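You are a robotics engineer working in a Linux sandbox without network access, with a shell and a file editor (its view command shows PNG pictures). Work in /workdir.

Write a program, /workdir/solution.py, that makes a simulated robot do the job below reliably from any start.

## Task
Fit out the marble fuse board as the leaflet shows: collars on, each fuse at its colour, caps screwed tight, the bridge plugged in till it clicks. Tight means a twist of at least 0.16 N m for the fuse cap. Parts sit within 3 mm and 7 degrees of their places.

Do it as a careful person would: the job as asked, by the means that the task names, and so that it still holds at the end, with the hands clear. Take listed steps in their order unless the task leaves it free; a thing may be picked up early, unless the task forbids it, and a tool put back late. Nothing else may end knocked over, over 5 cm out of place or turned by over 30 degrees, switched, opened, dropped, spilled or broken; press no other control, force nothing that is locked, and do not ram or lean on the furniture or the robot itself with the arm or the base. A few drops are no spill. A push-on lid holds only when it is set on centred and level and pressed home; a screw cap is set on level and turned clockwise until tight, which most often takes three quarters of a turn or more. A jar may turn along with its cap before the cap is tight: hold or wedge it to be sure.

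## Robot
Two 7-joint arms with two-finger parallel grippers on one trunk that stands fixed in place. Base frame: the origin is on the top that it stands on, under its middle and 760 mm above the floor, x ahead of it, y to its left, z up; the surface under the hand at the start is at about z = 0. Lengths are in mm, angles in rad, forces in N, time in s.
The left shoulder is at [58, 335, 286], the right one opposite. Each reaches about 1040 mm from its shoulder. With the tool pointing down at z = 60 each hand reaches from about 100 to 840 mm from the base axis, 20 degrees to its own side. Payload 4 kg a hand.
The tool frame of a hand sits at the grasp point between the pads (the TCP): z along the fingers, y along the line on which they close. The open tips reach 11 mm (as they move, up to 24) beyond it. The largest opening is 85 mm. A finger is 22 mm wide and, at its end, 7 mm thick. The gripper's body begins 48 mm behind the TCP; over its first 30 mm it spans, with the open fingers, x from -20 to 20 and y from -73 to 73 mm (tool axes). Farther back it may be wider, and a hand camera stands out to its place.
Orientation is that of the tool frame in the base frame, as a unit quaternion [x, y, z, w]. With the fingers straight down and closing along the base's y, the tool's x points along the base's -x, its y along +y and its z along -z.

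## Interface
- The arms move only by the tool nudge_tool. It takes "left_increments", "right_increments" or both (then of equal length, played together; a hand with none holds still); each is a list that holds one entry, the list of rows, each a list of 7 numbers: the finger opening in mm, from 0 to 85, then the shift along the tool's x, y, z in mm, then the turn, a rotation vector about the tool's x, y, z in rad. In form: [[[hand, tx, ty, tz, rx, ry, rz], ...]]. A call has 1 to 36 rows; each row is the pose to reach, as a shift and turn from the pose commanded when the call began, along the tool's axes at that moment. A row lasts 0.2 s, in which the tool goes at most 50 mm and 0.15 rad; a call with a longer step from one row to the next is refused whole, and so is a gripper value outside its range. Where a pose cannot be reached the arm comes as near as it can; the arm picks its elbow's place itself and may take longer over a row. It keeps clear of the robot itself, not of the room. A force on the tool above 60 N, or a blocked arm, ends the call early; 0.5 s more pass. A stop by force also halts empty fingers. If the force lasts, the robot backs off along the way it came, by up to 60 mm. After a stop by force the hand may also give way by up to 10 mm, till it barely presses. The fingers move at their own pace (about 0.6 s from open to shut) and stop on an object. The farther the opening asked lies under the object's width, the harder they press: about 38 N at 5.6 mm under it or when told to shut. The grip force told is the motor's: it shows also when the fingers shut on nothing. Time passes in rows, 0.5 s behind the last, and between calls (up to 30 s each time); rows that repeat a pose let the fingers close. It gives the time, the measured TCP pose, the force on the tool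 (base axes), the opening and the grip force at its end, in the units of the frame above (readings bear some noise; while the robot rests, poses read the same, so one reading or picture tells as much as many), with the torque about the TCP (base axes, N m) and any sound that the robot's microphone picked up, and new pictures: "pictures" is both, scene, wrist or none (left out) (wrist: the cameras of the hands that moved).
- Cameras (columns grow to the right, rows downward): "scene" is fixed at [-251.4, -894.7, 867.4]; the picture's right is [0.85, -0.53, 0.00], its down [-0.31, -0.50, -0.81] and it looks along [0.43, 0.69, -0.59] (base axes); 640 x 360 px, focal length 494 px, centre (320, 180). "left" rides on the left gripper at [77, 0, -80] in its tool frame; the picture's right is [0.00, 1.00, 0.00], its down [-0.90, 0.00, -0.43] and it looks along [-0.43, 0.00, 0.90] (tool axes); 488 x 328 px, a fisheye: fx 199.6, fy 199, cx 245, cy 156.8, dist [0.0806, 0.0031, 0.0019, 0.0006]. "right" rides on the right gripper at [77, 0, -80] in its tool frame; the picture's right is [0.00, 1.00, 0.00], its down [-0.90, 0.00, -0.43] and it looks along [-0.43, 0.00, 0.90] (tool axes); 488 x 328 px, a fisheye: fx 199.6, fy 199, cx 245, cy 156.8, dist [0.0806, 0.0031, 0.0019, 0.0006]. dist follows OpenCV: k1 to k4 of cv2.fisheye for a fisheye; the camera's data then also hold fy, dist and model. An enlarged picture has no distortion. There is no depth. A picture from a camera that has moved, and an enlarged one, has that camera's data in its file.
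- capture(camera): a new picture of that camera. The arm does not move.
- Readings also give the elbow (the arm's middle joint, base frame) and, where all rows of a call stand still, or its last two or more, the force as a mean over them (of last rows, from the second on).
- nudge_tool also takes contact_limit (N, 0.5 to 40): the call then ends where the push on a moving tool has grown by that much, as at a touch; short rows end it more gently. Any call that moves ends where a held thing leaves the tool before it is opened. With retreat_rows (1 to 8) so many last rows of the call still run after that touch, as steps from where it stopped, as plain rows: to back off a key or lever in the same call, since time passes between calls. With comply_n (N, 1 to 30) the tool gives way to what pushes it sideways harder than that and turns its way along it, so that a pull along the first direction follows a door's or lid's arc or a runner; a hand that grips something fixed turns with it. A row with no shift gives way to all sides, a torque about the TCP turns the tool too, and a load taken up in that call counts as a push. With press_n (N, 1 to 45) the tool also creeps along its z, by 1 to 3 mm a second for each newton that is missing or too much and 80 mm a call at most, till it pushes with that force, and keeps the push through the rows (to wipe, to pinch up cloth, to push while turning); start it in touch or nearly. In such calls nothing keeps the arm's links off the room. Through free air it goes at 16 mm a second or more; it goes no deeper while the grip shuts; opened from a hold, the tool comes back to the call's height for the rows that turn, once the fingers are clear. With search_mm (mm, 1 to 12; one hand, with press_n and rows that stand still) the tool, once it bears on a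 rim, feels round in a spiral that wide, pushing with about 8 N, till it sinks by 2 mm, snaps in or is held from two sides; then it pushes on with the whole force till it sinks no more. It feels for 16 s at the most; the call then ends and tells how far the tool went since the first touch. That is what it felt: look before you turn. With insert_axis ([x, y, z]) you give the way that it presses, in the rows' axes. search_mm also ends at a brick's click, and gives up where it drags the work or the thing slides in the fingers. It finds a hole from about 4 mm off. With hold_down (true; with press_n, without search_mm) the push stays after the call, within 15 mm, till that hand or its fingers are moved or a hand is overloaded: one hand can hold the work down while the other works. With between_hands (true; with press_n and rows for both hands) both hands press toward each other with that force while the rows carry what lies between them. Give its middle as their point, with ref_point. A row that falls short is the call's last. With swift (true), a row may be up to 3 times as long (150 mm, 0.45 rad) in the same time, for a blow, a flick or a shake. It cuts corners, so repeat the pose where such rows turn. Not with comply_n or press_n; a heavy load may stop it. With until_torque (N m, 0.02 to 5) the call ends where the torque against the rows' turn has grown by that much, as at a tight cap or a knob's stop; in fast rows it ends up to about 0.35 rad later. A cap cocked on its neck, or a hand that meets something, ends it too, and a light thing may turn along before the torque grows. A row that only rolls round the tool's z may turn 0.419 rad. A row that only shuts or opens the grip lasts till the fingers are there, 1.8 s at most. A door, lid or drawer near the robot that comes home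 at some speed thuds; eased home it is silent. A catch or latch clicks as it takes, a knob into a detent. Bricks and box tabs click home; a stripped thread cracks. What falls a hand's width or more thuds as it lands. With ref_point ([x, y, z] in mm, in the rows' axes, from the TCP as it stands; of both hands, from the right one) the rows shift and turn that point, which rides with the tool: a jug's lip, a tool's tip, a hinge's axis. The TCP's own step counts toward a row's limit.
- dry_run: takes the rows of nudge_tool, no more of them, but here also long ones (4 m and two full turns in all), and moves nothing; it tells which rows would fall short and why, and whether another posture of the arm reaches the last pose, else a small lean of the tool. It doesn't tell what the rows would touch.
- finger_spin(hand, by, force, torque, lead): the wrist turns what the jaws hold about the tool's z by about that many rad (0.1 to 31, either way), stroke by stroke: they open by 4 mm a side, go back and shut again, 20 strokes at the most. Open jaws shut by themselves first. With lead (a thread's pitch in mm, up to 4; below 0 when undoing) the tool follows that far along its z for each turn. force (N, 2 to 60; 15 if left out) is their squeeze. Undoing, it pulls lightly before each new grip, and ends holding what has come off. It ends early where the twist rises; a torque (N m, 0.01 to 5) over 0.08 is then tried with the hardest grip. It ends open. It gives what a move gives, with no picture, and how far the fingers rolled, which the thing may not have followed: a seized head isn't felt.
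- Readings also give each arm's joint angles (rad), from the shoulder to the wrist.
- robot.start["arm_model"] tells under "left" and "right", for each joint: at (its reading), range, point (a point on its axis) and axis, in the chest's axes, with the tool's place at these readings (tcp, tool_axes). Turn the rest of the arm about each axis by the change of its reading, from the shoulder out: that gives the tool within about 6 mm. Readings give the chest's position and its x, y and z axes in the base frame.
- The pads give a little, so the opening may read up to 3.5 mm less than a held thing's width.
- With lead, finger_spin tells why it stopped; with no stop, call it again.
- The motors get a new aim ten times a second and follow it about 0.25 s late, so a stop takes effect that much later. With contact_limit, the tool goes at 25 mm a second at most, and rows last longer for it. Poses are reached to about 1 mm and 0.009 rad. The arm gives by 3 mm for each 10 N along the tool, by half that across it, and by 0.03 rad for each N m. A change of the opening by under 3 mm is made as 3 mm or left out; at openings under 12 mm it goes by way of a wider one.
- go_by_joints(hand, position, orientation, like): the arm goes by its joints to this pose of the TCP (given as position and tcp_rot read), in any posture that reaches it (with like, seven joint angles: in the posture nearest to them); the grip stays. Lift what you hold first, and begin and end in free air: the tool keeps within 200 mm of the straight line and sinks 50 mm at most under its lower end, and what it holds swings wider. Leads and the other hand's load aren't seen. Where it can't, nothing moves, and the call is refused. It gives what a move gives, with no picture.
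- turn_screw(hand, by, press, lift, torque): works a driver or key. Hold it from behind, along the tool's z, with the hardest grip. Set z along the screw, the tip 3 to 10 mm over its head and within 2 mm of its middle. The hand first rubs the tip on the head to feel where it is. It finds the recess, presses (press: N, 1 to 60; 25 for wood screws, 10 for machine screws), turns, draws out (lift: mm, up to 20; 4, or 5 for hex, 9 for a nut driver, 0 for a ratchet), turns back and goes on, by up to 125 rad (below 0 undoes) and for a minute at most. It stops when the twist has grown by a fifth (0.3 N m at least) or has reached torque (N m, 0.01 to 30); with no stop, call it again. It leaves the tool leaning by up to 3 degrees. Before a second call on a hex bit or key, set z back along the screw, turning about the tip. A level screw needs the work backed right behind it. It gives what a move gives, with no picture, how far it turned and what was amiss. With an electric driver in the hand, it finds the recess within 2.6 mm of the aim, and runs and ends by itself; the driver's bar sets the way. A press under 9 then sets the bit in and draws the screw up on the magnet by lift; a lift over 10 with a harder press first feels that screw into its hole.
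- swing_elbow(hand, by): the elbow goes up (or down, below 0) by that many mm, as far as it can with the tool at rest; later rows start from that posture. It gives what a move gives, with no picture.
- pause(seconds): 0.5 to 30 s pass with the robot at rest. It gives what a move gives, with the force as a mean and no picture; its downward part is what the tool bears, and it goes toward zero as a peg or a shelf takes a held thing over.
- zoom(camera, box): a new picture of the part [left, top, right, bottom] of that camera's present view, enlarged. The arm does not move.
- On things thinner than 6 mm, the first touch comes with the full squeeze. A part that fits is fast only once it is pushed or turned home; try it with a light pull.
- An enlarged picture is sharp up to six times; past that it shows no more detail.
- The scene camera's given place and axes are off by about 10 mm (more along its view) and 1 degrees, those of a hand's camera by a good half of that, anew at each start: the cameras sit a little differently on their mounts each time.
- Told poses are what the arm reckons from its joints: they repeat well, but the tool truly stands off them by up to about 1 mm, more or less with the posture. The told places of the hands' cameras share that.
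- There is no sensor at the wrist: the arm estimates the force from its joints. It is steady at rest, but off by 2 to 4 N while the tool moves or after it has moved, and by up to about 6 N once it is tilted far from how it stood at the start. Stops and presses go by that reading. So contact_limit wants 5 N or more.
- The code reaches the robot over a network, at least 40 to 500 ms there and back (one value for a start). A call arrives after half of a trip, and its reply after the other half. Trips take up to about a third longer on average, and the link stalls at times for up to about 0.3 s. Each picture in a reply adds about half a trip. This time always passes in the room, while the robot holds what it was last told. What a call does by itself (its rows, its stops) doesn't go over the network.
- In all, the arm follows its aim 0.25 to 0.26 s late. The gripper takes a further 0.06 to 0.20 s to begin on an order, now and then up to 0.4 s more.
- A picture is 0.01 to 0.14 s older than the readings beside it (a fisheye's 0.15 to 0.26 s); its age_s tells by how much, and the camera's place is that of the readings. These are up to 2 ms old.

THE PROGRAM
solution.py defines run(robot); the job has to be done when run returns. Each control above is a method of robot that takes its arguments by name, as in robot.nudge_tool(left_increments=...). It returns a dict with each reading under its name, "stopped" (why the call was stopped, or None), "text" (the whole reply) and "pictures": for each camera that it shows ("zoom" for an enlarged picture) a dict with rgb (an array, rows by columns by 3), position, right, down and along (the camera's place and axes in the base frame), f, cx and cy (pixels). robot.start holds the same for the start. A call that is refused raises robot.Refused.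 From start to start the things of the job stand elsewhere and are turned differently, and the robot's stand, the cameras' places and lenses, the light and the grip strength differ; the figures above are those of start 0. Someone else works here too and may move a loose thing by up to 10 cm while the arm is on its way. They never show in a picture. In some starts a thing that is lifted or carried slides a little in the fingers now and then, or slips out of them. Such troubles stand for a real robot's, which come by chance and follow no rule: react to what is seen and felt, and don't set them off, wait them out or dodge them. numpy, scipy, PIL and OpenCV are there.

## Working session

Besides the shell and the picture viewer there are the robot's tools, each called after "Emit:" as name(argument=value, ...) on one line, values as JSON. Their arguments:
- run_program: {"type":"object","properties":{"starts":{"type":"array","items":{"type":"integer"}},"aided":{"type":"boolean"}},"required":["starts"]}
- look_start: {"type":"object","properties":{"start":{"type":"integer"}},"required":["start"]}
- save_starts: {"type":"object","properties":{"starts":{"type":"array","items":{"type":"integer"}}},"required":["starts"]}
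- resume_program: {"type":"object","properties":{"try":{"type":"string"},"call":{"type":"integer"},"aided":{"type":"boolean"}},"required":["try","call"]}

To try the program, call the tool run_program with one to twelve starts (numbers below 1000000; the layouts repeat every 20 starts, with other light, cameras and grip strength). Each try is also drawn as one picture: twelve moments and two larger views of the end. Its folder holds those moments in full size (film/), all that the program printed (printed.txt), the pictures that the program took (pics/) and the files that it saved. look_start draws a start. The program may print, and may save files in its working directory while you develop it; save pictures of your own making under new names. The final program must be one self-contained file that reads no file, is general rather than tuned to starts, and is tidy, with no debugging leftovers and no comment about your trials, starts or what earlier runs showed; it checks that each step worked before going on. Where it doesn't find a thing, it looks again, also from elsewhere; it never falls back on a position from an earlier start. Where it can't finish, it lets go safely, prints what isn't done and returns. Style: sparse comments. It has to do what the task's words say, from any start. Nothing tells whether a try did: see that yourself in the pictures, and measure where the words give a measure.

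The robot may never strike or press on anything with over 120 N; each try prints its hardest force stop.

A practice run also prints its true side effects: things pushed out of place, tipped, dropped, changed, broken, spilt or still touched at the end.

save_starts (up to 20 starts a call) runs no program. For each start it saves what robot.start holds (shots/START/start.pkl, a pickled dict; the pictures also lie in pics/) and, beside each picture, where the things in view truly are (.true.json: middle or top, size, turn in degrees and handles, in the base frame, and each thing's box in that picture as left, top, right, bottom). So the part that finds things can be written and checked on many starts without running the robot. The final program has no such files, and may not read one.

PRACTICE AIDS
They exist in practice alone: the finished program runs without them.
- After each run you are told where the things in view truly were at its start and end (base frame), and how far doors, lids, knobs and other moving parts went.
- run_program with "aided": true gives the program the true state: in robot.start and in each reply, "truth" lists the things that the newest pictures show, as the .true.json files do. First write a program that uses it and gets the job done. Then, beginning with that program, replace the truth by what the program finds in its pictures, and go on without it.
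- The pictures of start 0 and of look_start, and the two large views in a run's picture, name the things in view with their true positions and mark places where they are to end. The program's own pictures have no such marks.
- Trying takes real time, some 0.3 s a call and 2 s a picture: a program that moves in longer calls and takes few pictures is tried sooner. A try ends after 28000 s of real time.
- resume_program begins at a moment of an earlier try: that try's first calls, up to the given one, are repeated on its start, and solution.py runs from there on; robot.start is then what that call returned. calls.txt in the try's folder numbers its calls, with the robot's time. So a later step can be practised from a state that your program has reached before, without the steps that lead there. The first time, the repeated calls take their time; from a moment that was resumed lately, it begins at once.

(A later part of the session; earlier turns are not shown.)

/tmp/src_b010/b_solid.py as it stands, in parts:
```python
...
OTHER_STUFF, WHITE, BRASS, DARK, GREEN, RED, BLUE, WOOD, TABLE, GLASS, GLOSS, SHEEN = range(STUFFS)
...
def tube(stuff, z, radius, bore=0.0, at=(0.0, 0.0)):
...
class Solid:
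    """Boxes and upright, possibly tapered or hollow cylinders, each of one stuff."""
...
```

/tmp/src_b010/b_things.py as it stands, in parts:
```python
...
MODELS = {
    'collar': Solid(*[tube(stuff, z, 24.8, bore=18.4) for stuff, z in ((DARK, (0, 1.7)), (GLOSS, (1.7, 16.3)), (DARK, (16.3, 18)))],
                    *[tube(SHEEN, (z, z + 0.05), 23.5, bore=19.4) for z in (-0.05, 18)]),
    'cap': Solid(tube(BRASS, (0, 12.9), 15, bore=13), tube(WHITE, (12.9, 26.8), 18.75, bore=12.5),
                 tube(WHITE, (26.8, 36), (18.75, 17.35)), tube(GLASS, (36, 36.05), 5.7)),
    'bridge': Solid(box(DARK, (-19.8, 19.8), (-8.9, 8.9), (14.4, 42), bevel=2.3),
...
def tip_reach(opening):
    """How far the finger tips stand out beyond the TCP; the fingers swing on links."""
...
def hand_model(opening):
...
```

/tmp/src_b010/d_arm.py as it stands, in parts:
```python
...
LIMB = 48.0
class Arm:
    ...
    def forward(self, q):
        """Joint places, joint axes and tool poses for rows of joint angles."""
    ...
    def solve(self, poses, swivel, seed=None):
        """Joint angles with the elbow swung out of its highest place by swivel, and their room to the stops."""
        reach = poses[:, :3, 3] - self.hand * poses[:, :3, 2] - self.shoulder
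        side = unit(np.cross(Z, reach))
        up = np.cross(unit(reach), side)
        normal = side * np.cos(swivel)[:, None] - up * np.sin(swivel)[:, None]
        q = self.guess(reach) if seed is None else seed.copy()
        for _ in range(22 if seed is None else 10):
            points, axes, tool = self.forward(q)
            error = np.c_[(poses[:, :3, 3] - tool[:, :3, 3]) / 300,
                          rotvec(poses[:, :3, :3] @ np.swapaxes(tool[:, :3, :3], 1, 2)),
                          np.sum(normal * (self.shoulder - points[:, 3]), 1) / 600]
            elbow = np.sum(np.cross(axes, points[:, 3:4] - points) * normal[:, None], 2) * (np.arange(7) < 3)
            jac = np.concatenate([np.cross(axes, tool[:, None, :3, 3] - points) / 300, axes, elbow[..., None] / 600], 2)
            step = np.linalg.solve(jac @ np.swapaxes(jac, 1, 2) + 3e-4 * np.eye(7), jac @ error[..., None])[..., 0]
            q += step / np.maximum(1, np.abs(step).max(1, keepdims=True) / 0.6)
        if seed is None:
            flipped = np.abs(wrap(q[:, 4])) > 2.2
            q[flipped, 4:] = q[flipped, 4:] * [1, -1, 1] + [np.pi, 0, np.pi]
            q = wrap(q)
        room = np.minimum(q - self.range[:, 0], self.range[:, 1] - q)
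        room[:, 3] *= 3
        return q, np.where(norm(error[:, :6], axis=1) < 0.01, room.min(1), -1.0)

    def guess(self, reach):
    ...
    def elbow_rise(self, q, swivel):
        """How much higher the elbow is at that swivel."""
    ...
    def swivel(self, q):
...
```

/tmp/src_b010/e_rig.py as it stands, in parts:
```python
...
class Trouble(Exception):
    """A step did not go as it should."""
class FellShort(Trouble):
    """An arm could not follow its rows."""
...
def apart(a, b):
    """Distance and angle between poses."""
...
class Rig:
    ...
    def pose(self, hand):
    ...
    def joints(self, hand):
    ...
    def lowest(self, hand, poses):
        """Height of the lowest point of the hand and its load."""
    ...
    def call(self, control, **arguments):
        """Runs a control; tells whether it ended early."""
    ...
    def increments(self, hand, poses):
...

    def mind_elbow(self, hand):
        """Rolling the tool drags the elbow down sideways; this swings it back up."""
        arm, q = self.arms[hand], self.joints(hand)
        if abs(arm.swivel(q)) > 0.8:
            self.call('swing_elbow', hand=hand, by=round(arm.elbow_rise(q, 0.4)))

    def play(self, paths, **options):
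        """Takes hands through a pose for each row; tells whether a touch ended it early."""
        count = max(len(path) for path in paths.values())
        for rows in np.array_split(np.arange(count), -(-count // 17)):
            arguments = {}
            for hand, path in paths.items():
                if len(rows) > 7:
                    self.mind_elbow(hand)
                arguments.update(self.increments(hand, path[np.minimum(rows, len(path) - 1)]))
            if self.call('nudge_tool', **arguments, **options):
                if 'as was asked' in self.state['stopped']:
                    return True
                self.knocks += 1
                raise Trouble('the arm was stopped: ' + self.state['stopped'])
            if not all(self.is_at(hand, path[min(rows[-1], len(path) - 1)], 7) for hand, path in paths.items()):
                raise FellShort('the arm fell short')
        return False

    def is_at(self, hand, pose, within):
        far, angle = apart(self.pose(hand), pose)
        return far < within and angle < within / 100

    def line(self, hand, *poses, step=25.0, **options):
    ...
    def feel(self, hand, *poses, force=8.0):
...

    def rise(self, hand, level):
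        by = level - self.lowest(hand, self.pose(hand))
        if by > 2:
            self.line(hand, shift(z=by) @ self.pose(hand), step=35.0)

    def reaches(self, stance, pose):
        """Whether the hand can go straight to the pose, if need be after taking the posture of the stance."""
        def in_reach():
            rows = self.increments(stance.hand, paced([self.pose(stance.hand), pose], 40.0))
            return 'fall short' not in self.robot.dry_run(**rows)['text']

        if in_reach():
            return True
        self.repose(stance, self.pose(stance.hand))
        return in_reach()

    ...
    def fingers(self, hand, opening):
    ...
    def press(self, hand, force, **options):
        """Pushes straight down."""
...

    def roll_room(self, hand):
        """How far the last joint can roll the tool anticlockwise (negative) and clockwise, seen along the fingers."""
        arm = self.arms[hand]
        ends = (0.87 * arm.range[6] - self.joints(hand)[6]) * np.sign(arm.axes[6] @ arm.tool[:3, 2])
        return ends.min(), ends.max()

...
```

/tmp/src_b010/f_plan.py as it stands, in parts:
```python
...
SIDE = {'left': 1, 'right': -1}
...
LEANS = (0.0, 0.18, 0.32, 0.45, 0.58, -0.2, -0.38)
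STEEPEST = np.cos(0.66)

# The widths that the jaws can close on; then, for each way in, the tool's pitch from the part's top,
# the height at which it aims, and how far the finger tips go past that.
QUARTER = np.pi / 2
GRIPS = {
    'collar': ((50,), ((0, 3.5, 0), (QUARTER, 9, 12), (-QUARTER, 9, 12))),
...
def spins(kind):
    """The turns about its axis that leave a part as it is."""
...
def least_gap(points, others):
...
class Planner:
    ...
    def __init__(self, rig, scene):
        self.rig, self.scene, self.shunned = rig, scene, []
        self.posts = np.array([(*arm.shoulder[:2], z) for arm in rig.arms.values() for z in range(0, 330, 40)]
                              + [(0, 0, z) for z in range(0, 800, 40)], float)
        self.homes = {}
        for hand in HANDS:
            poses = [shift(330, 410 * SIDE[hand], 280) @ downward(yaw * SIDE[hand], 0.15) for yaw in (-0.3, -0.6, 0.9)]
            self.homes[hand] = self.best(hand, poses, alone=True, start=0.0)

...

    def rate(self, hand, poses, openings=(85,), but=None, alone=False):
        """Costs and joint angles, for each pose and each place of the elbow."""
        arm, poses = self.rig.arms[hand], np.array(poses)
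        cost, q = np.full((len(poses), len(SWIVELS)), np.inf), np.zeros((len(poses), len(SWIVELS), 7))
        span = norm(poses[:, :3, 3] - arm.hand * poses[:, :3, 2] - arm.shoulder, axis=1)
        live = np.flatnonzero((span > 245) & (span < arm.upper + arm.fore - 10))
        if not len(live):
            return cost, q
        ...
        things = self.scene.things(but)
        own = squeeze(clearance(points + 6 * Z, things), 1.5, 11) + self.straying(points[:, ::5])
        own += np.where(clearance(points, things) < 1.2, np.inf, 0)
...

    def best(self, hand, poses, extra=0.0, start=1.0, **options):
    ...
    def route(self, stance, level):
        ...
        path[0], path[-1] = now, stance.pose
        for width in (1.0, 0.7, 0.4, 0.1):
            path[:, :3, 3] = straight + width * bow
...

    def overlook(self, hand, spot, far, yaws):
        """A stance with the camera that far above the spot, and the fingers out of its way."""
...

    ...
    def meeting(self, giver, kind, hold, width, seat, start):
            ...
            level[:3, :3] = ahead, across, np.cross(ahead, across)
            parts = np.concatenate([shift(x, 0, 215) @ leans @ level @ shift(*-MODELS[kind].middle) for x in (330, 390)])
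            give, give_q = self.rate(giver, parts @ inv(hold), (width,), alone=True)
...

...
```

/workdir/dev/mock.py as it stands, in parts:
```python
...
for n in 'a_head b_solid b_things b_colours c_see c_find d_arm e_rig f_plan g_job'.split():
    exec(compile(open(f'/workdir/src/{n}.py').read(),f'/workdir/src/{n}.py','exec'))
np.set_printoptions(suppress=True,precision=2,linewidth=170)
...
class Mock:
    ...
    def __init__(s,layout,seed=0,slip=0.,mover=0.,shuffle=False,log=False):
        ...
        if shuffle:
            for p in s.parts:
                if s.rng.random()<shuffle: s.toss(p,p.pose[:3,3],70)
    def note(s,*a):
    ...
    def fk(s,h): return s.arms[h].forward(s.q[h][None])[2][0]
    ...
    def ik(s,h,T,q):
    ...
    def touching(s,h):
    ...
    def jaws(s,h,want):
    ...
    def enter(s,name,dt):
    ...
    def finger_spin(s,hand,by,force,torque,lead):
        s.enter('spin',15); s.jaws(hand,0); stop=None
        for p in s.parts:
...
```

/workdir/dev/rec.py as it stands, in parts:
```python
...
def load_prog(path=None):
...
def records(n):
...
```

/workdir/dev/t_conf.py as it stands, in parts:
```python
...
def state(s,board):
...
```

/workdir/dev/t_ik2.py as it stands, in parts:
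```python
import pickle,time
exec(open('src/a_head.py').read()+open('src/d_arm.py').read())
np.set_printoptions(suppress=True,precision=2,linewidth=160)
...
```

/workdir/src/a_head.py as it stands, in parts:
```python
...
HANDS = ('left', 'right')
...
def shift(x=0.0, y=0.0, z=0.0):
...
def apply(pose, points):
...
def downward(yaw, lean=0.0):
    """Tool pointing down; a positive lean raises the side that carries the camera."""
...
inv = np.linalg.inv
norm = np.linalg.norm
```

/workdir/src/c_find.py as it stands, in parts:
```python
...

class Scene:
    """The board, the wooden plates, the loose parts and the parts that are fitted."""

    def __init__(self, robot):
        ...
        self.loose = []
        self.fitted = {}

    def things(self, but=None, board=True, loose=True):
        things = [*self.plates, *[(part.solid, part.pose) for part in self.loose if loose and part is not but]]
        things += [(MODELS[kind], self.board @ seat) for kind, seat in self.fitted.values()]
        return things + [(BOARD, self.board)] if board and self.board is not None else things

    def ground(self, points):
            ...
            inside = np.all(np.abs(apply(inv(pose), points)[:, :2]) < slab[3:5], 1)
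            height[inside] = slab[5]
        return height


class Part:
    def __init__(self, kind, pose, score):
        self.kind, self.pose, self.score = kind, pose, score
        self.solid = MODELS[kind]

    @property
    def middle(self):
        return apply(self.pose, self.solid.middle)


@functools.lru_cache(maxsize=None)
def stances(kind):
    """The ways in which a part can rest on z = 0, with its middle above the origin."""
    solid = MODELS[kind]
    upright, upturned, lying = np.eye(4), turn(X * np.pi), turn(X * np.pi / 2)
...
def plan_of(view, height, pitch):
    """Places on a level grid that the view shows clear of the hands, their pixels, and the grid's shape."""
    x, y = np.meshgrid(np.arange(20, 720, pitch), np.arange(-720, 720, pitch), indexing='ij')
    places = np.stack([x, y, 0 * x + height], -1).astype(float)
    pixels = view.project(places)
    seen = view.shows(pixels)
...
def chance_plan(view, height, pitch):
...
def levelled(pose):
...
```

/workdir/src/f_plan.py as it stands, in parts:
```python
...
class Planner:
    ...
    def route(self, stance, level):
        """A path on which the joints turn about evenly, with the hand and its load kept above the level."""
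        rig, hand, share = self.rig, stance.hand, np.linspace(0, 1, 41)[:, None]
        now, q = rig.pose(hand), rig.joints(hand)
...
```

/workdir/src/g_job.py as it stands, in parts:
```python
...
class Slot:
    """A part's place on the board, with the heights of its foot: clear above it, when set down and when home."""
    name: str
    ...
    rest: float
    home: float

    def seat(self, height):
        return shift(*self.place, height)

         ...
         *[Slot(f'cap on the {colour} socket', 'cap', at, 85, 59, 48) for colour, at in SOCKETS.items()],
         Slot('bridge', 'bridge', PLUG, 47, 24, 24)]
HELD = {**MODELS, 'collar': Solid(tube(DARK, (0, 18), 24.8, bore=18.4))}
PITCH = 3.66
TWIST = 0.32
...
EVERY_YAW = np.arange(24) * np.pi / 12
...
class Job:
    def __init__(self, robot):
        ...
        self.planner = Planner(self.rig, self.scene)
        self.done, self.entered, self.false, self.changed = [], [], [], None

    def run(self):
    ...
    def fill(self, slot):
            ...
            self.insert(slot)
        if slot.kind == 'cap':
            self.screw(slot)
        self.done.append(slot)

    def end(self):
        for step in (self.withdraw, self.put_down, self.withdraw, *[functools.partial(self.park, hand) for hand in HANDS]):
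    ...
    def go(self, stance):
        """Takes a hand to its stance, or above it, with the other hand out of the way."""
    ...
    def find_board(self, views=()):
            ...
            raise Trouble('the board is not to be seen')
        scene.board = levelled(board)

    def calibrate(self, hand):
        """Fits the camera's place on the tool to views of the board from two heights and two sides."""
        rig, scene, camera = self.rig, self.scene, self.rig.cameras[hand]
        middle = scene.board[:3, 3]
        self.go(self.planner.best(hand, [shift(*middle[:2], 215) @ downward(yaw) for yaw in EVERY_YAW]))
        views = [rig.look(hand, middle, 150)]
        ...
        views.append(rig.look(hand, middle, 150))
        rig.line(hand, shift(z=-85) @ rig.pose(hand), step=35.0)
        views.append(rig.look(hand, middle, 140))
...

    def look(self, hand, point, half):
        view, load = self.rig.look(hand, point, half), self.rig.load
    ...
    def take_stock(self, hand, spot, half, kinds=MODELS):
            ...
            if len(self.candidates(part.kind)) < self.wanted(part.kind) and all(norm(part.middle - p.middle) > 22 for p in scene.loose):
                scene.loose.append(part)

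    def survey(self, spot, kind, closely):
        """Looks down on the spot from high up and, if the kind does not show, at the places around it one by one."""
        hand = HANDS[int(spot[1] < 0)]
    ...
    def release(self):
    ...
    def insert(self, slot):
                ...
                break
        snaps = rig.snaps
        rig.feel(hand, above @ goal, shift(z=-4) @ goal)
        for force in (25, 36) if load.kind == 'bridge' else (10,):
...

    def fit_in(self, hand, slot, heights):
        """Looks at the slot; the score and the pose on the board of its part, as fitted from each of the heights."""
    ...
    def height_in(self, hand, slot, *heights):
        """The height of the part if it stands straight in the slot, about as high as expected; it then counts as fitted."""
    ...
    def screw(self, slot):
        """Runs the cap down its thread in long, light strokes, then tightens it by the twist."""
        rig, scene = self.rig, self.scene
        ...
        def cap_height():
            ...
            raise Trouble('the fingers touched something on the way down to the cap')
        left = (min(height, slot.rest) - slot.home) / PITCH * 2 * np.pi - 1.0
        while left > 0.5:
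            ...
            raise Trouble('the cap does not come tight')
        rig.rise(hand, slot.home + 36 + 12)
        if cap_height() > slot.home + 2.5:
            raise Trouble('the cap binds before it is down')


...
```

```bash
cd /workdir && python3 - <<'E'
def sub(p,a,b):
    s=open(p).read(); assert s.count(a)==1,(p,a,s.count(a)); open(p,'w').write(s.replace(a,b))
def cut(p,a,z,b):
    s=open(p).read(); i=s.index(a); j=s.index(z,i); open(p,'w').write(s[:i]+b+s[j:])
F,P,R,J,A='src/c_find.py','src/f_plan.py','src/e_rig.py','src/g_job.py','src/d_arm.py'
sub(F,'''class Scene:
    """The board, the wooden plates, the loose parts and the parts that are fitted."""
''','''def level_grid(height, pitch):
    x, y = np.meshgrid(np.arange(20, 720, pitch), np.arange(-720, 720, pitch), indexing='ij')
    return np.stack([x, y, 0 * x + height], -1).astype(float)


class Scene:
    """The board, the wooden plates, the loose and the fitted parts, and the ground that is free of other things."""
''')
sub(F,'''        self.fitted = {}

''','''        self.fitted = {}
        self.grid = level_grid(0, 10)
        self.free = np.zeros(self.grid.shape[:2], bool)
        self.outside = np.zeros(self.free.shape)

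''')
sub(F,'''            height[inside] = slab[5]
        return height
''','''            height[inside] = slab[5]
        return height

    def note_free(self, *views):
        """Adds the bare table that the views show, and the ground among the job's own things."""
        for view in views:
            self.free |= ndimage.binary_opening(chance_plan(view, 0, 10)[1][..., TABLE] > 0.8)
        sure = [(part.solid, part.pose) for part in self.loose if part.score > 0.5]
        corners = [apply(pose, solid.edges[::5, :3])[:, :2] for solid, pose in self.things(loose=False) + sure + self.robot]
        sides = ConvexHull(np.concatenate(corners)).equations
        self.free |= (self.grid[..., :2] @ sides[:, :2].T + sides[:, 2]).max(-1) < 50
        self.outside = 10 * (ndimage.distance_transform_edt(~self.free) - ndimage.distance_transform_edt(self.free))

    def beyond(self, points):
        """How far the points lie outside the free ground; negative inside it."""
        cells = np.moveaxis(points[..., :2] - self.grid[0, 0, :2], -1, 0) / 10
        return ndimage.map_coordinates(self.outside, cells, order=1, mode='nearest')
''')
sub(F,'''    x, y = np.meshgrid(np.arange(20, 720, pitch), np.arange(-720, 720, pitch), indexing='ij')
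    places = np.stack([x, y, 0 * x + height], -1).astype(float)
    pixels''','''    places = level_grid(height, pitch)
    pixels''')

sub(P,'''STEEPEST = np.cos(0.66)
''','''STEEPEST = np.cos(0.66)

# Things of unknown height stand beyond the free ground: how far out the hand and wrist may be, by their height.
HEIGHTS, LEEWAY = (0, 200, 330, 331), (-30, -20, 60, 999)
SHELL = np.r_[hand_model(60).edges[::5, :3], Solid(*[tube(DARK, (z - 60, z), 52) for z in (-170, -280)], pitch=25).edges[:, :3]]
''')
cut(P,"            poses = [shift(330, 410","    def rate(",'''            poses = [shift(250, 620 * SIDE[hand], 450) @ downward(yaw * SIDE[hand], 0.15) for yaw in (0.3, 0.0, -0.3)]
            self.homes[hand] = self.best(hand, poses, alone=True, start=0.0)

    def straying(self, poses):
        points = apply(poses, SHELL)
        return 0.08 * np.maximum(0, self.scene.beyond(points) - np.interp(points[..., 2], HEIGHTS, LEEWAY)).max(-1)

    def lifting(self, path):
        """How much higher a path must run to pass over what may stand beyond the free ground, without dips."""
        points = apply(path, SHELL)
        lift = np.maximum(0, np.interp(self.scene.beyond(points), LEEWAY, HEIGHTS) - points[..., 2]).max(-1)
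        lift = ndimage.maximum_filter1d(lift, 5)
        return np.minimum(np.maximum.accumulate(lift), np.maximum.accumulate(lift[::-1])[::-1])

''')
sub(P,"self.straying(points[:, ::5])","self.straying(poses[live])")
cut(P,"        for width in (1.0, 0.7, 0.4, 0.1):","    def overlook(",'''        ways = []
        for width in (1.0, 0.6):
            path[:, :3, 3] = straight + width * bow
            path[:, 2, 3] += np.maximum(0, level - rig.lowest(hand, path))
            lift = self.lifting(path)
            ways.append((lift.max() - 100 * width, [now, *[shift(z=z) @ pose for z, pose in zip(lift, path)], path[-1].copy()]))
        return min(ways, key=lambda way: way[0])[1]

''')
sub(P,"for x in (330, 390)]","for x in (290, 340, 390)]")
sub(A,'''        room[:, 3] *= 3
''','''        room[:, 3] *= 3
        room[:, 5] = np.minimum(room[:, 5], np.abs(q[:, 5]) + 0.03)
''')

cut(R,"    def mind_elbow(","    def is_at(",'''    def mind_elbow(self, hand):
        """Turning the tool drags the elbow down sideways; this swings it back up."""
        arm, q = self.arms[hand], self.joints(hand)
        if abs(arm.swivel(q)) > 0.75:
            self.call('swing_elbow', hand=hand, by=round(arm.elbow_rise(q, 0.4)))

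    def play(self, paths, **options):
        """Takes hands through a pose for each row; tells whether a touch ended it early."""
        count = max(len(path) for path in paths.values())
        angle = max(apart(path[:-1], path[1:])[1].sum() if len(path) > 1 else 0 for path in paths.values())
        for rows in np.array_split(np.arange(count), int(max(count / 30, angle / 1.5)) + 1):
            arguments = {}
            for hand, path in paths.items():
                arguments.update(self.increments(hand, path[np.minimum(rows, len(path) - 1)]))
            if self.call('nudge_tool', **arguments, **options):
                if 'as was asked' in self.state['stopped']:
                    return True
                self.knocks += 1
                raise Trouble('the arm was stopped: ' + self.state['stopped'])
            if not all(self.is_at(hand, path[min(rows[-1], len(path) - 1)], 7) for hand, path in paths.items()):
                raise FellShort('the arm fell short')
            for hand in paths if len(rows) > 5 and not options else ():
                self.mind_elbow(hand)
        return False

''')
cut(R,"    def rise(","    def reaches(",'''    def rise(self, hand, level):
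        by = level - self.lowest(hand, self.pose(hand))
        try:
            if by > 2:
                self.line(hand, shift(z=by) @ self.pose(hand), step=35.0)
        except FellShort:
            if self.lowest(hand, self.pose(hand)) < level - 7:
                raise

''')
cut(R,"    def roll_room(","    def look(","")

cut(J,"        self.go(self.planner.best(hand, [shift(*middle[:2], 215)","        rig.line(hand, shift(z=-85)",'''        poses, views = np.array([shift(*middle[:2], 215) @ downward(yaw) for yaw in EVERY_YAW]), []
        for _ in range(2):
            self.go(self.planner.best(hand, poses))
            views.append(rig.look(hand, middle, 150))
            poses = poses[apart(rig.pose(hand), poses)[1] > 2.2]
''')
sub(J,'''        scene.board = levelled(board)

    def calibrate''','''        scene.board = levelled(board)
        scene.note_free()

    def calibrate''')
sub(J,'''                scene.loose.append(part)

    def survey''','''                scene.loose.append(part)
        scene.note_free(view)

    def survey''')
sub(J,'''        if slot.kind == 'cap':
            self.screw(slot)
''','''        if slot.kind == 'cap':
            self.screw(slot)
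        if slot.kind == 'bridge' and self.rig.snaps == self.snaps:
            self.press_home(slot)
''')
sub(J,'''        self.done, self.entered, self.false, self.changed = [], [], [], None
''','''        self.done, self.entered, self.false = [], [], []
        self.changed = self.snaps = None
''')
cut(J,"        snaps = rig.snaps\n        rig.feel(hand, above @ goal","    def fit_in(",'''        self.snaps = rig.snaps
        rig.feel(hand, above @ goal, shift(z=-4) @ goal)
        if rig.pose(hand)[2, 3] - goal[2, 3] > slot.proud:
            rig.press(hand, 20 if load.kind == 'bridge' else 10, search_mm=5)
        if rig.pose(hand)[2, 3] - goal[2, 3] > slot.proud + 1.5 and rig.snaps == self.snaps:
            self.planner.shunned.append((hand, stance.pose))
            raise Trouble('the part does not go into its place')
        if load.kind == 'bridge' and rig.snaps == self.snaps:
            rig.press(hand, 32)
        self.entered.append(slot)
        self.release()
        rig.rise(hand, slot.rest + MODELS[slot.kind].high[2] + 12)
        if self.height_in(hand, slot, slot.rest) is None:
            raise Trouble('the part does not show in its place')
        self.changed = None

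    def press_home(self, slot):
        """Pushes on the top of the bridge with shut fingers until it clicks."""
        rig = self.rig
        tips = slot.seat(slot.home + MODELS[slot.kind].high[2] + 1) @ spins('cap')
        poses = np.concatenate([self.scene.board @ tips @ downward(0, lean) @ shift(z=-tip_reach(0)) for lean in (0, 0.2, -0.2)])
        stance = min((self.planner.best(hand, poses, 8 * (1 + poses[:, 2, 2]) ** 0.5, openings=(0,)) for hand in HANDS),
                     key=lambda stance: stance.cost)
        hand, board = stance.hand, self.scene.board
        rig.opening[hand] = 40.0
        self.go(stance)
        if self.height_in(hand, slot, slot.home) is None:
            raise Trouble('the bridge is not in its socket')
        goal = self.scene.board @ inv(board) @ stance.pose
        rig.fingers(hand, 0)
        rig.line(hand, shift(z=25) @ goal)
        rig.feel(hand, shift(z=-4) @ goal)
        rig.press(hand, 45)
        if rig.snaps == self.snaps:
            rig.rows(hand, [[0, *-z * rig.pose(hand)[2, :3], 0, 0, 0] for z in (1, 2, 3, 3)])
        rig.rise(hand, self.level + 15)
        if rig.snaps == self.snaps:
            self.planner.shunned.append((hand, stance.pose))
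            raise Trouble('the bridge does not click')

''')
sub(J,'''    """A part's place on the board, with the heights of its foot: clear above it, when set down and when home."""''','''    """A part's place on the board; the heights of its foot clear above it, set down and home; how far it may stand proud."""''')
sub(J,'''    home: float

''','''    home: float
    proud: float = 3.5

''')
sub(J,"PLUG, 47, 24, 24)]","PLUG, 47, 24, 24, 7)]")
cut(J,"        left = (min(height, slot.rest) - slot.home) / PITCH","        rig.rise(hand, slot.home + 36 + 12)",'''        rig.call('finger_spin', hand=hand, by=2 * np.pi * (height - slot.home) / PITCH + 8, force=25, torque=TWIST, lead=PITCH)
        tight = 'twist' in (rig.state['stopped'] or '')
        rig.opening[hand] = rig.width(hand)
''')
sub(J,'''        rig.rise(hand, slot.home + 36 + 12)
        if cap_height() > slot.home + 2.5:
            raise Trouble('the cap binds before it is down')
''','''        rig.rise(hand, slot.rest + MODELS['cap'].high[2] + 6)
        rig.mind_elbow(hand)
        if cap_height() > slot.home + 2.5 or not tight:
            raise Trouble('the cap is not down and tight yet')
''')
sub(J,'''"""Runs the cap down its thread in long, light strokes, then tightens it by the twist."""''','''"""Runs the cap down its thread until the twist shows that it is tight."""''')
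E
grep -n "crisper\|'mill'" dev/mock.py | cut -c1-200
(python3 -u dev/mock.py "[4,9,8,14,19]" > /tmp/m1.txt 2>&1 &) ; timeout 560 python3 -u dev/mock.py "[12,6]" 2>&1 | tail -40; cat /tmp/m1.txt
```

```text
35:            'mill':(Solid(box(OTHER_STUFF,(-70,70),(-40,100),(0,180)),box(OTHER_STUFF,(-25,25),(-40,40),(180,280)),pitch=30),shift(x0+340,y0-254)),
37:            'crisper':(Solid(box(OTHER_STUFF,(-35,365),(216,416),(0,173)),pitch=30),shift(x0,y0))}
=== layout 12
cap on the green socket: the cap is not down and tight yet
cap on the green socket: the cap is not down and tight yet
cap on the green socket: the cap is not down and tight yet
cap on the green socket: the cap is not down and tight yet
cap on the green socket: the cap is not on its socket
cap on the green socket: the cap is not on its socket
cap on the green socket: the cap is not on its socket
cap on the green socket: the cap is not down and tight yet
Not done: cap on the green socket, cap on the red socket, cap on the blue socket, bridge
RESULT False t 395 cpu 27 calls 227 pics 64 swings 2 {'leaflet': 80, 'mill': 89, 'nut': 25, 'crisper': 47, 'arms': 212, 'post': 44, '-swivel': -138}
=== layout 6
cap on the green socket: the cap is not down and tight yet
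cap on the green socket: the cap is not down and tight yet
cap on the green socket: the cap is not down and tight yet
cap on the green socket: the cap is not down and tight yet
cap on the green socket: the cap is not down and tight yet
cap on the green socket: the cap is not down and tight yet
cap on the green socket: the cap is not down and tight yet
cap on the green socket: the cap is not down and tight yet
Not done: cap on the green socket, cap on the red socket, cap on the blue socket, bridge
RESULT False t 443 cpu 32 calls 242 pics 69 swings 1 {'leaflet': 99, 'mill': 90, 'nut': 25, 'crisper': 62, 'arms': 191, 'post': 84, 'hands': 153, '-swivel': -85}
=== layout 4
   [mock 131] short right [602. -14. 372.] [ 0.5   0.95 -0.14  0.12  0.1   2.04 -1.83]
cap on the green socket: the cap is not down and tight yet
cap on the green socket: the cap is not down and tight yet
cap on the green socket: the cap is not on its socket
   [mock 572] CRASH right load [216.  88. 132.]
cap on the green socket: the arm was stopped: the force on the tool passed its limit
```

```bash
cd /workdir && pkill -f mock.py; cat > dev/ed.py <<'E'
def sub(p,a,b):
    s=open(p).read(); assert s.count(a)==1,(p,a,s.count(a)); open(p,'w').write(s.replace(a,b))
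def cut(p,a,z,b):
    s=open(p).read(); assert s.count(a)==1,(p,a,s.count(a)); i=s.index(a); j=s.index(z,i); open(p,'w').write(s[:i]+b+s[j:])
F,P,R,J,A,S,M=['/workdir/'+x for x in('src/c_find.py','src/f_plan.py','src/e_rig.py','src/g_job.py','src/d_arm.py','src/c_see.py','dev/mock.py')]
E
python3 - <<'E'
exec(open('/workdir/dev/ed.py').read())
sub(M,"            for p in s.parts:\n                if norm(p.pose[:3,3]-T[:3,3])>110: continue","            for p in sorted(s.parts,key=lambda p:p.kind!='cap'):\n                if norm(p.pose[:3,3]-T[:3,3])>110: continue")
sub(M,"s.enter('spin',15); s.jaws(hand,0); stop=None","""s.enter('spin',min(by,19)*5); s.jaws(hand,0); stop=None; q0=s.q[hand]; T=s.fk(hand); assert type(by) is float
        for a in np.linspace(-1.4,1.4,8):
            s.q[hand]=q0.copy(); s.q[hand][6]+=a+(-np.sign(q0[6])*1.4 if abs(q0[6])>1.5 else 0); hit=s.touching(hand)
            if hit and 'cap' not in hit: s.note('CRASH spin',hit)
        s.q[hand]=s.ik(hand,T@shift(z=min(by,19)*.58),q0)[0]; s.cmd[hand]=s.fk(hand)""")
sub(J,"by=2 * np.pi * (height - slot.home) / PITCH + 8,","by=float(2 * np.pi * (height - slot.home) / PITCH + 8),")
cut(P,"        rig, hand, share = self.rig, stance.hand","    def overlook(",'''        rig, hand, arm, share = self.rig, stance.hand, self.rig.arms[stance.hand], np.linspace(0, 1, 41)[:, None]
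        now, q = rig.pose(hand), rig.joints(hand)
        joints, swivels = q + share * (stance.q - q), np.linspace(arm.swivel(q), arm.swivel(stance.q), len(share))
        path = arm.forward(joints)[2]
        straight = now[:3, 3] + share * (stance.pose[:3, 3] - now[:3, 3])
        bow = path[:, :3, 3] - path[0, :3, 3] - share * (path[-1, :3, 3] - path[0, :3, 3])
        bow[:, 2] = np.maximum(bow[:, 2], 0)
        path[0], path[-1], ways = now, stance.pose, []
        for width in (1.0, 0.7, 0.4, 0.1):
            path[:, :3, 3] = straight + width * bow
            path[:, 2, 3] += np.maximum(0, level - rig.lowest(hand, path))
            lift, lifted = self.lifting(path), path.copy()
            lifted[:, 2, 3] += lift
            stuck = np.mean(arm.solve(lifted[::3], swivels[::3], joints[::3])[1] < 0.04)
            close = least_gap(apply(lifted, SHELL[::3]), self.posts).min() - LIMB
            cost = lift.max() - 100 * width + 3000 * stuck + 10 * max(0, 15 - close)
            ways.append((cost, [now, *lifted, path[-1].copy()]))
        return min(ways, key=lambda way: way[0])[1]

''')
E
(python3 -u dev/mock.py "[4,9,8,14]" > /tmp/m1.txt 2>&1 &) ; timeout 570 python3 -u dev/mock.py "[12,6,19]" 2>&1 | tail -40; cat /tmp/m1.txt
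```

```text
=== layout 12
   [mock 150] touch hand on 132.92614490761403
/workdir/src/g_job.py:486: RuntimeWarning: invalid value encountered in sqrt
  stance = min((self.planner.best(hand, poses, 8 * (1 + poses[:, 2, 2]) ** 0.5, openings=(0,)) for hand in HANDS),
bridge: no posture of the arm leaves enough room
bridge: no posture of the arm leaves enough room
bridge: no posture of the arm leaves enough room
bridge: no posture of the arm leaves enough room
bridge: no posture of the arm leaves enough room
bridge: no posture of the arm leaves enough room
bridge: no posture of the arm leaves enough room
bridge: no posture of the arm leaves enough room
Not done: bridge
RESULT True t 673 cpu 34 calls 263 pics 68 swings 2 {'leaflet': 68, 'mill': 74, 'nut': 20, 'crisper': 47, 'arms': 120, 'post': 40, '-swivel': -138, 'hands': 9}
=== layout 6
   [mock 658] search bridge off 1.8
The fuse board is fitted out.
RESULT True t 673 cpu 38 calls 269 pics 73 swings 1 {'leaflet': 129, 'mill': 82, 'nut': 25, 'crisper': 62, 'arms': 100, 'post': 84, 'hands': 8, '-swivel': -85}
=== layout 19
   [mock 638] search bridge off 2.1
The fuse board is fitted out.
RESULT True t 651 cpu 38 calls 256 pics 71 swings 0 {'leaflet': 87, 'mill': 111, 'nut': 22, 'crisper': 43, 'arms': 97, 'post': 53, '-swivel': -71, 'hands': 9}
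=== layout 4
/workdir/src/g_job.py:486: RuntimeWarning: invalid value encountered in sqrt
  stance = min((self.planner.best(hand, poses, 8 * (1 + poses[:, 2, 2]) ** 0.5, openings=(0,)) for hand in HANDS),
bridge: no posture of the arm leaves enough room
bridge: no posture of the arm leaves enough room
bridge: no posture of the arm leaves enough room
bridge: no posture of the arm leaves enough room
bridge: no posture of the arm leaves enough room
bridge: no posture of the arm leaves enough room
bridge: no posture of the arm leaves enough room
bridge: no posture of the arm leaves enough room
Not done: bridge
RESULT True t 785 cpu 41 calls 319 pics 82 swings 1 {'leaflet': 70, 'mill': 32, 'nut': 28, 'crisper': 40, 'arms': 28, 'post': 29, '-swivel': -90, 'hands': 9}
=== layout 9
   [mock 523] short right [416. -73. 196.] [ 0.86  1.    1.39  2.41 -1.7   2.04  3.05]
   [mock 536] go_by_joints right 3.82
   [mock 536] CRASH joints load
   [mock 536] CRASH joints load
   [mock 536] CRASH joints table
   [mock 536] CRASH joints leaflet
   [mock 536] CRASH joints leaflet
   [mock 536] CRASH joints leaflet
   [mock 539] go_by_joints right 0.57
   [mock 541] go_by_joints right 0.54
   [mock 563] short right [ 390. -763.  389.] [-0.1   1.21  2.36  1.45  1.8  -1.84 -3.05]
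   [mock 578] go_by_joints right 4.58
   [mock 591] go_by_joints right 3.95
   [mock 593] go_by_joints right 0.45
   [mock 600] go_by_joints right 1.81
   [mock 802] search bridge off 2.7
The fuse board is fitted out.
RESULT True t 816 cpu 45 calls 309 pics 74 swings 2 {'leaflet': -17, 'mill': 86, 'nut': 16, 'crisper': 22, 'arms': 128, 'post': 60, '-swivel': -228, 'hands': 9}
=== layout 8
```

```bash
cd /workdir && cat /tmp/m1.txt | tail -12; cat > /tmp/d7.py <<'E'
exec(open('/workdir/dev/rec.py').read().split("if __name__")[0]); load_prog()
for n in '100 101 102 103 104 107 109 112 113 115 118 119'.split():
    start,R=records(n); arms={h:Arm(start,h) for h in HANDS}; prev=start
    for k,(name,kw,r,st,_) in enumerate(R):
        if name=='go_by_joints':
            h=kw['hand']; q0=np.array(prev[h+'_joint angles']); like=np.array(kw['like'])
            print(n,k,h,[s.split(':')[0] for s in st][2:5],'from',q0,'like',like,'pos',np.round(prev[h+'_position']),np.round(kw['position']))
            if isinstance(r,str): print('     REFUSED',r)
            else: print('     dt %.1f dq %.2f'%(r['t']-prev['t'],np.abs(like-q0).max()),'err',np.array(r[h+'_joint angles'])-like,r['stopped'])
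        if not isinstance(r,str) and name not in('zoom','dry_run'): prev=r
E
python3 /tmp/d7.py
```

```text
   [mock 539] go_by_joints right 0.57
   [mock 541] go_by_joints right 0.54
   [mock 563] short right [ 390. -763.  389.] [-0.1   1.21  2.36  1.45  1.8  -1.84 -3.05]
   [mock 578] go_by_joints right 4.58
   [mock 591] go_by_joints right 3.95
   [mock 593] go_by_joints right 0.45
   [mock 600] go_by_joints right 1.81
   [mock 802] search bridge off 2.7
The fuse board is fitted out.
RESULT True t 816 cpu 45 calls 309 pics 74 swings 2 {'leaflet': -17, 'mill': 86, 'nut': 16, 'crisper': 22, 'arms': 128, 'post': 60, '-swivel': -228, 'hands': 9}
=== layout 8
bridge: there is no room to take the part
101 356 left ['travel', 'pass_over', 'fill'] from [-1.89  0.38 -2.04  2.53  0.68 -0.15  1.43] like [-1.05  0.39 -1.27  2.28  2.26 -0.74 -0.03] pos [427. 218. 303.] [327.  89. 280.]
     dt 5.4 dq 1.58 err [ 0.02 -0.03  0.04  0.   -0.03 -0.03  0.04] None
102 312 right ['travel', 'go', 'pass_over'] from [-0.7   0.45 -0.95  2.22  0.16  1.4   2.27] like [-0.46  0.71 -0.69  2.28 -1.32  0.91 -0.46] pos [ 148. -328.  209.] [333. -20. 251.]
     REFUSED it found no way there; nothing moved
102 316 left ['travel', 'pass_over', 'fill'] from [-0.63 -0.45 -0.59  2.53 -0.69  0.33  2.76] like [-0.12  0.73  0.09  2.13  2.   -1.54  0.75] pos [367. 294. 260.] [354. 101. 236.]
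     dt 6.6 dq 2.69 err [-0.09 -0.2  -0.13  0.09 -0.69  0.44  0.25] stopped (left hand): the arm was blocked (hand on something outside); the commanded pose is now the measured one
102 320 left ['travel', 'pass_over', 'fill'] from [-2.08  0.74 -2.07  2.53  2.35  0.13 -0.04] like [-0.96  0.87 -1.06  2.37 -1.01  0.64  1.27] pos [430. 339. 344.] [331. 102. 247.]
     dt 10.5 dq 3.37 err [-0.    0.01 -0.01  0.    0.01 -0.01 -0.01] None
102 321 left ['travel', 'pass_over', 'fill'] from [-0.97  0.88 -1.07  2.37 -1.01  0.63  1.26] like [-0.77  0.68 -0.72  2.37 -1.17  0.92  1.47] pos [331. 102. 247.] [331. 102. 247.]
     dt 1.7 dq 0.36 err [ 0.01 -0.01  0.02 -0.   -0.    0.01 -0.  ] None
119 294 left ['travel', 'pass_over', 'fill'] from [-0.4  -0.55 -0.74  2.53  0.1   0.27  1.91] like [-2.15 -0.3  -1.88  2.22  2.02 -1.45  0.83] pos [357. 253. 287.] [330.  86. 285.]
     dt 6.2 dq 1.92 err [ 0.03 -0.02  0.04  0.   -0.01 -0.02  0.01] None
119 295 left ['travel', 'pass_over', 'fill'] from [-2.12 -0.31 -1.84  2.22  2.01 -1.47  0.84] like [-0.11  0.12 -0.14  2.24  2.1  -1.08  0.64] pos [330.  86. 286.] [330.  86. 285.]
     dt 6.0 dq 2.01 err [-0.06  0.   -0.07 -0.    0.01  0.01 -0.01] None
119 296 left ['travel', 'pass_over', 'fill'] from [-0.18  0.12 -0.21  2.23  2.1  -1.07  0.63] like [-1.03  0.38 -1.31  2.22  2.38 -0.75  0.33] pos [330.  86. 286.] [330.  86. 285.]
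     dt 3.6 dq 1.10 err [ 0.02 -0.02  0.03  0.   -0.03 -0.02  0.04] None
```

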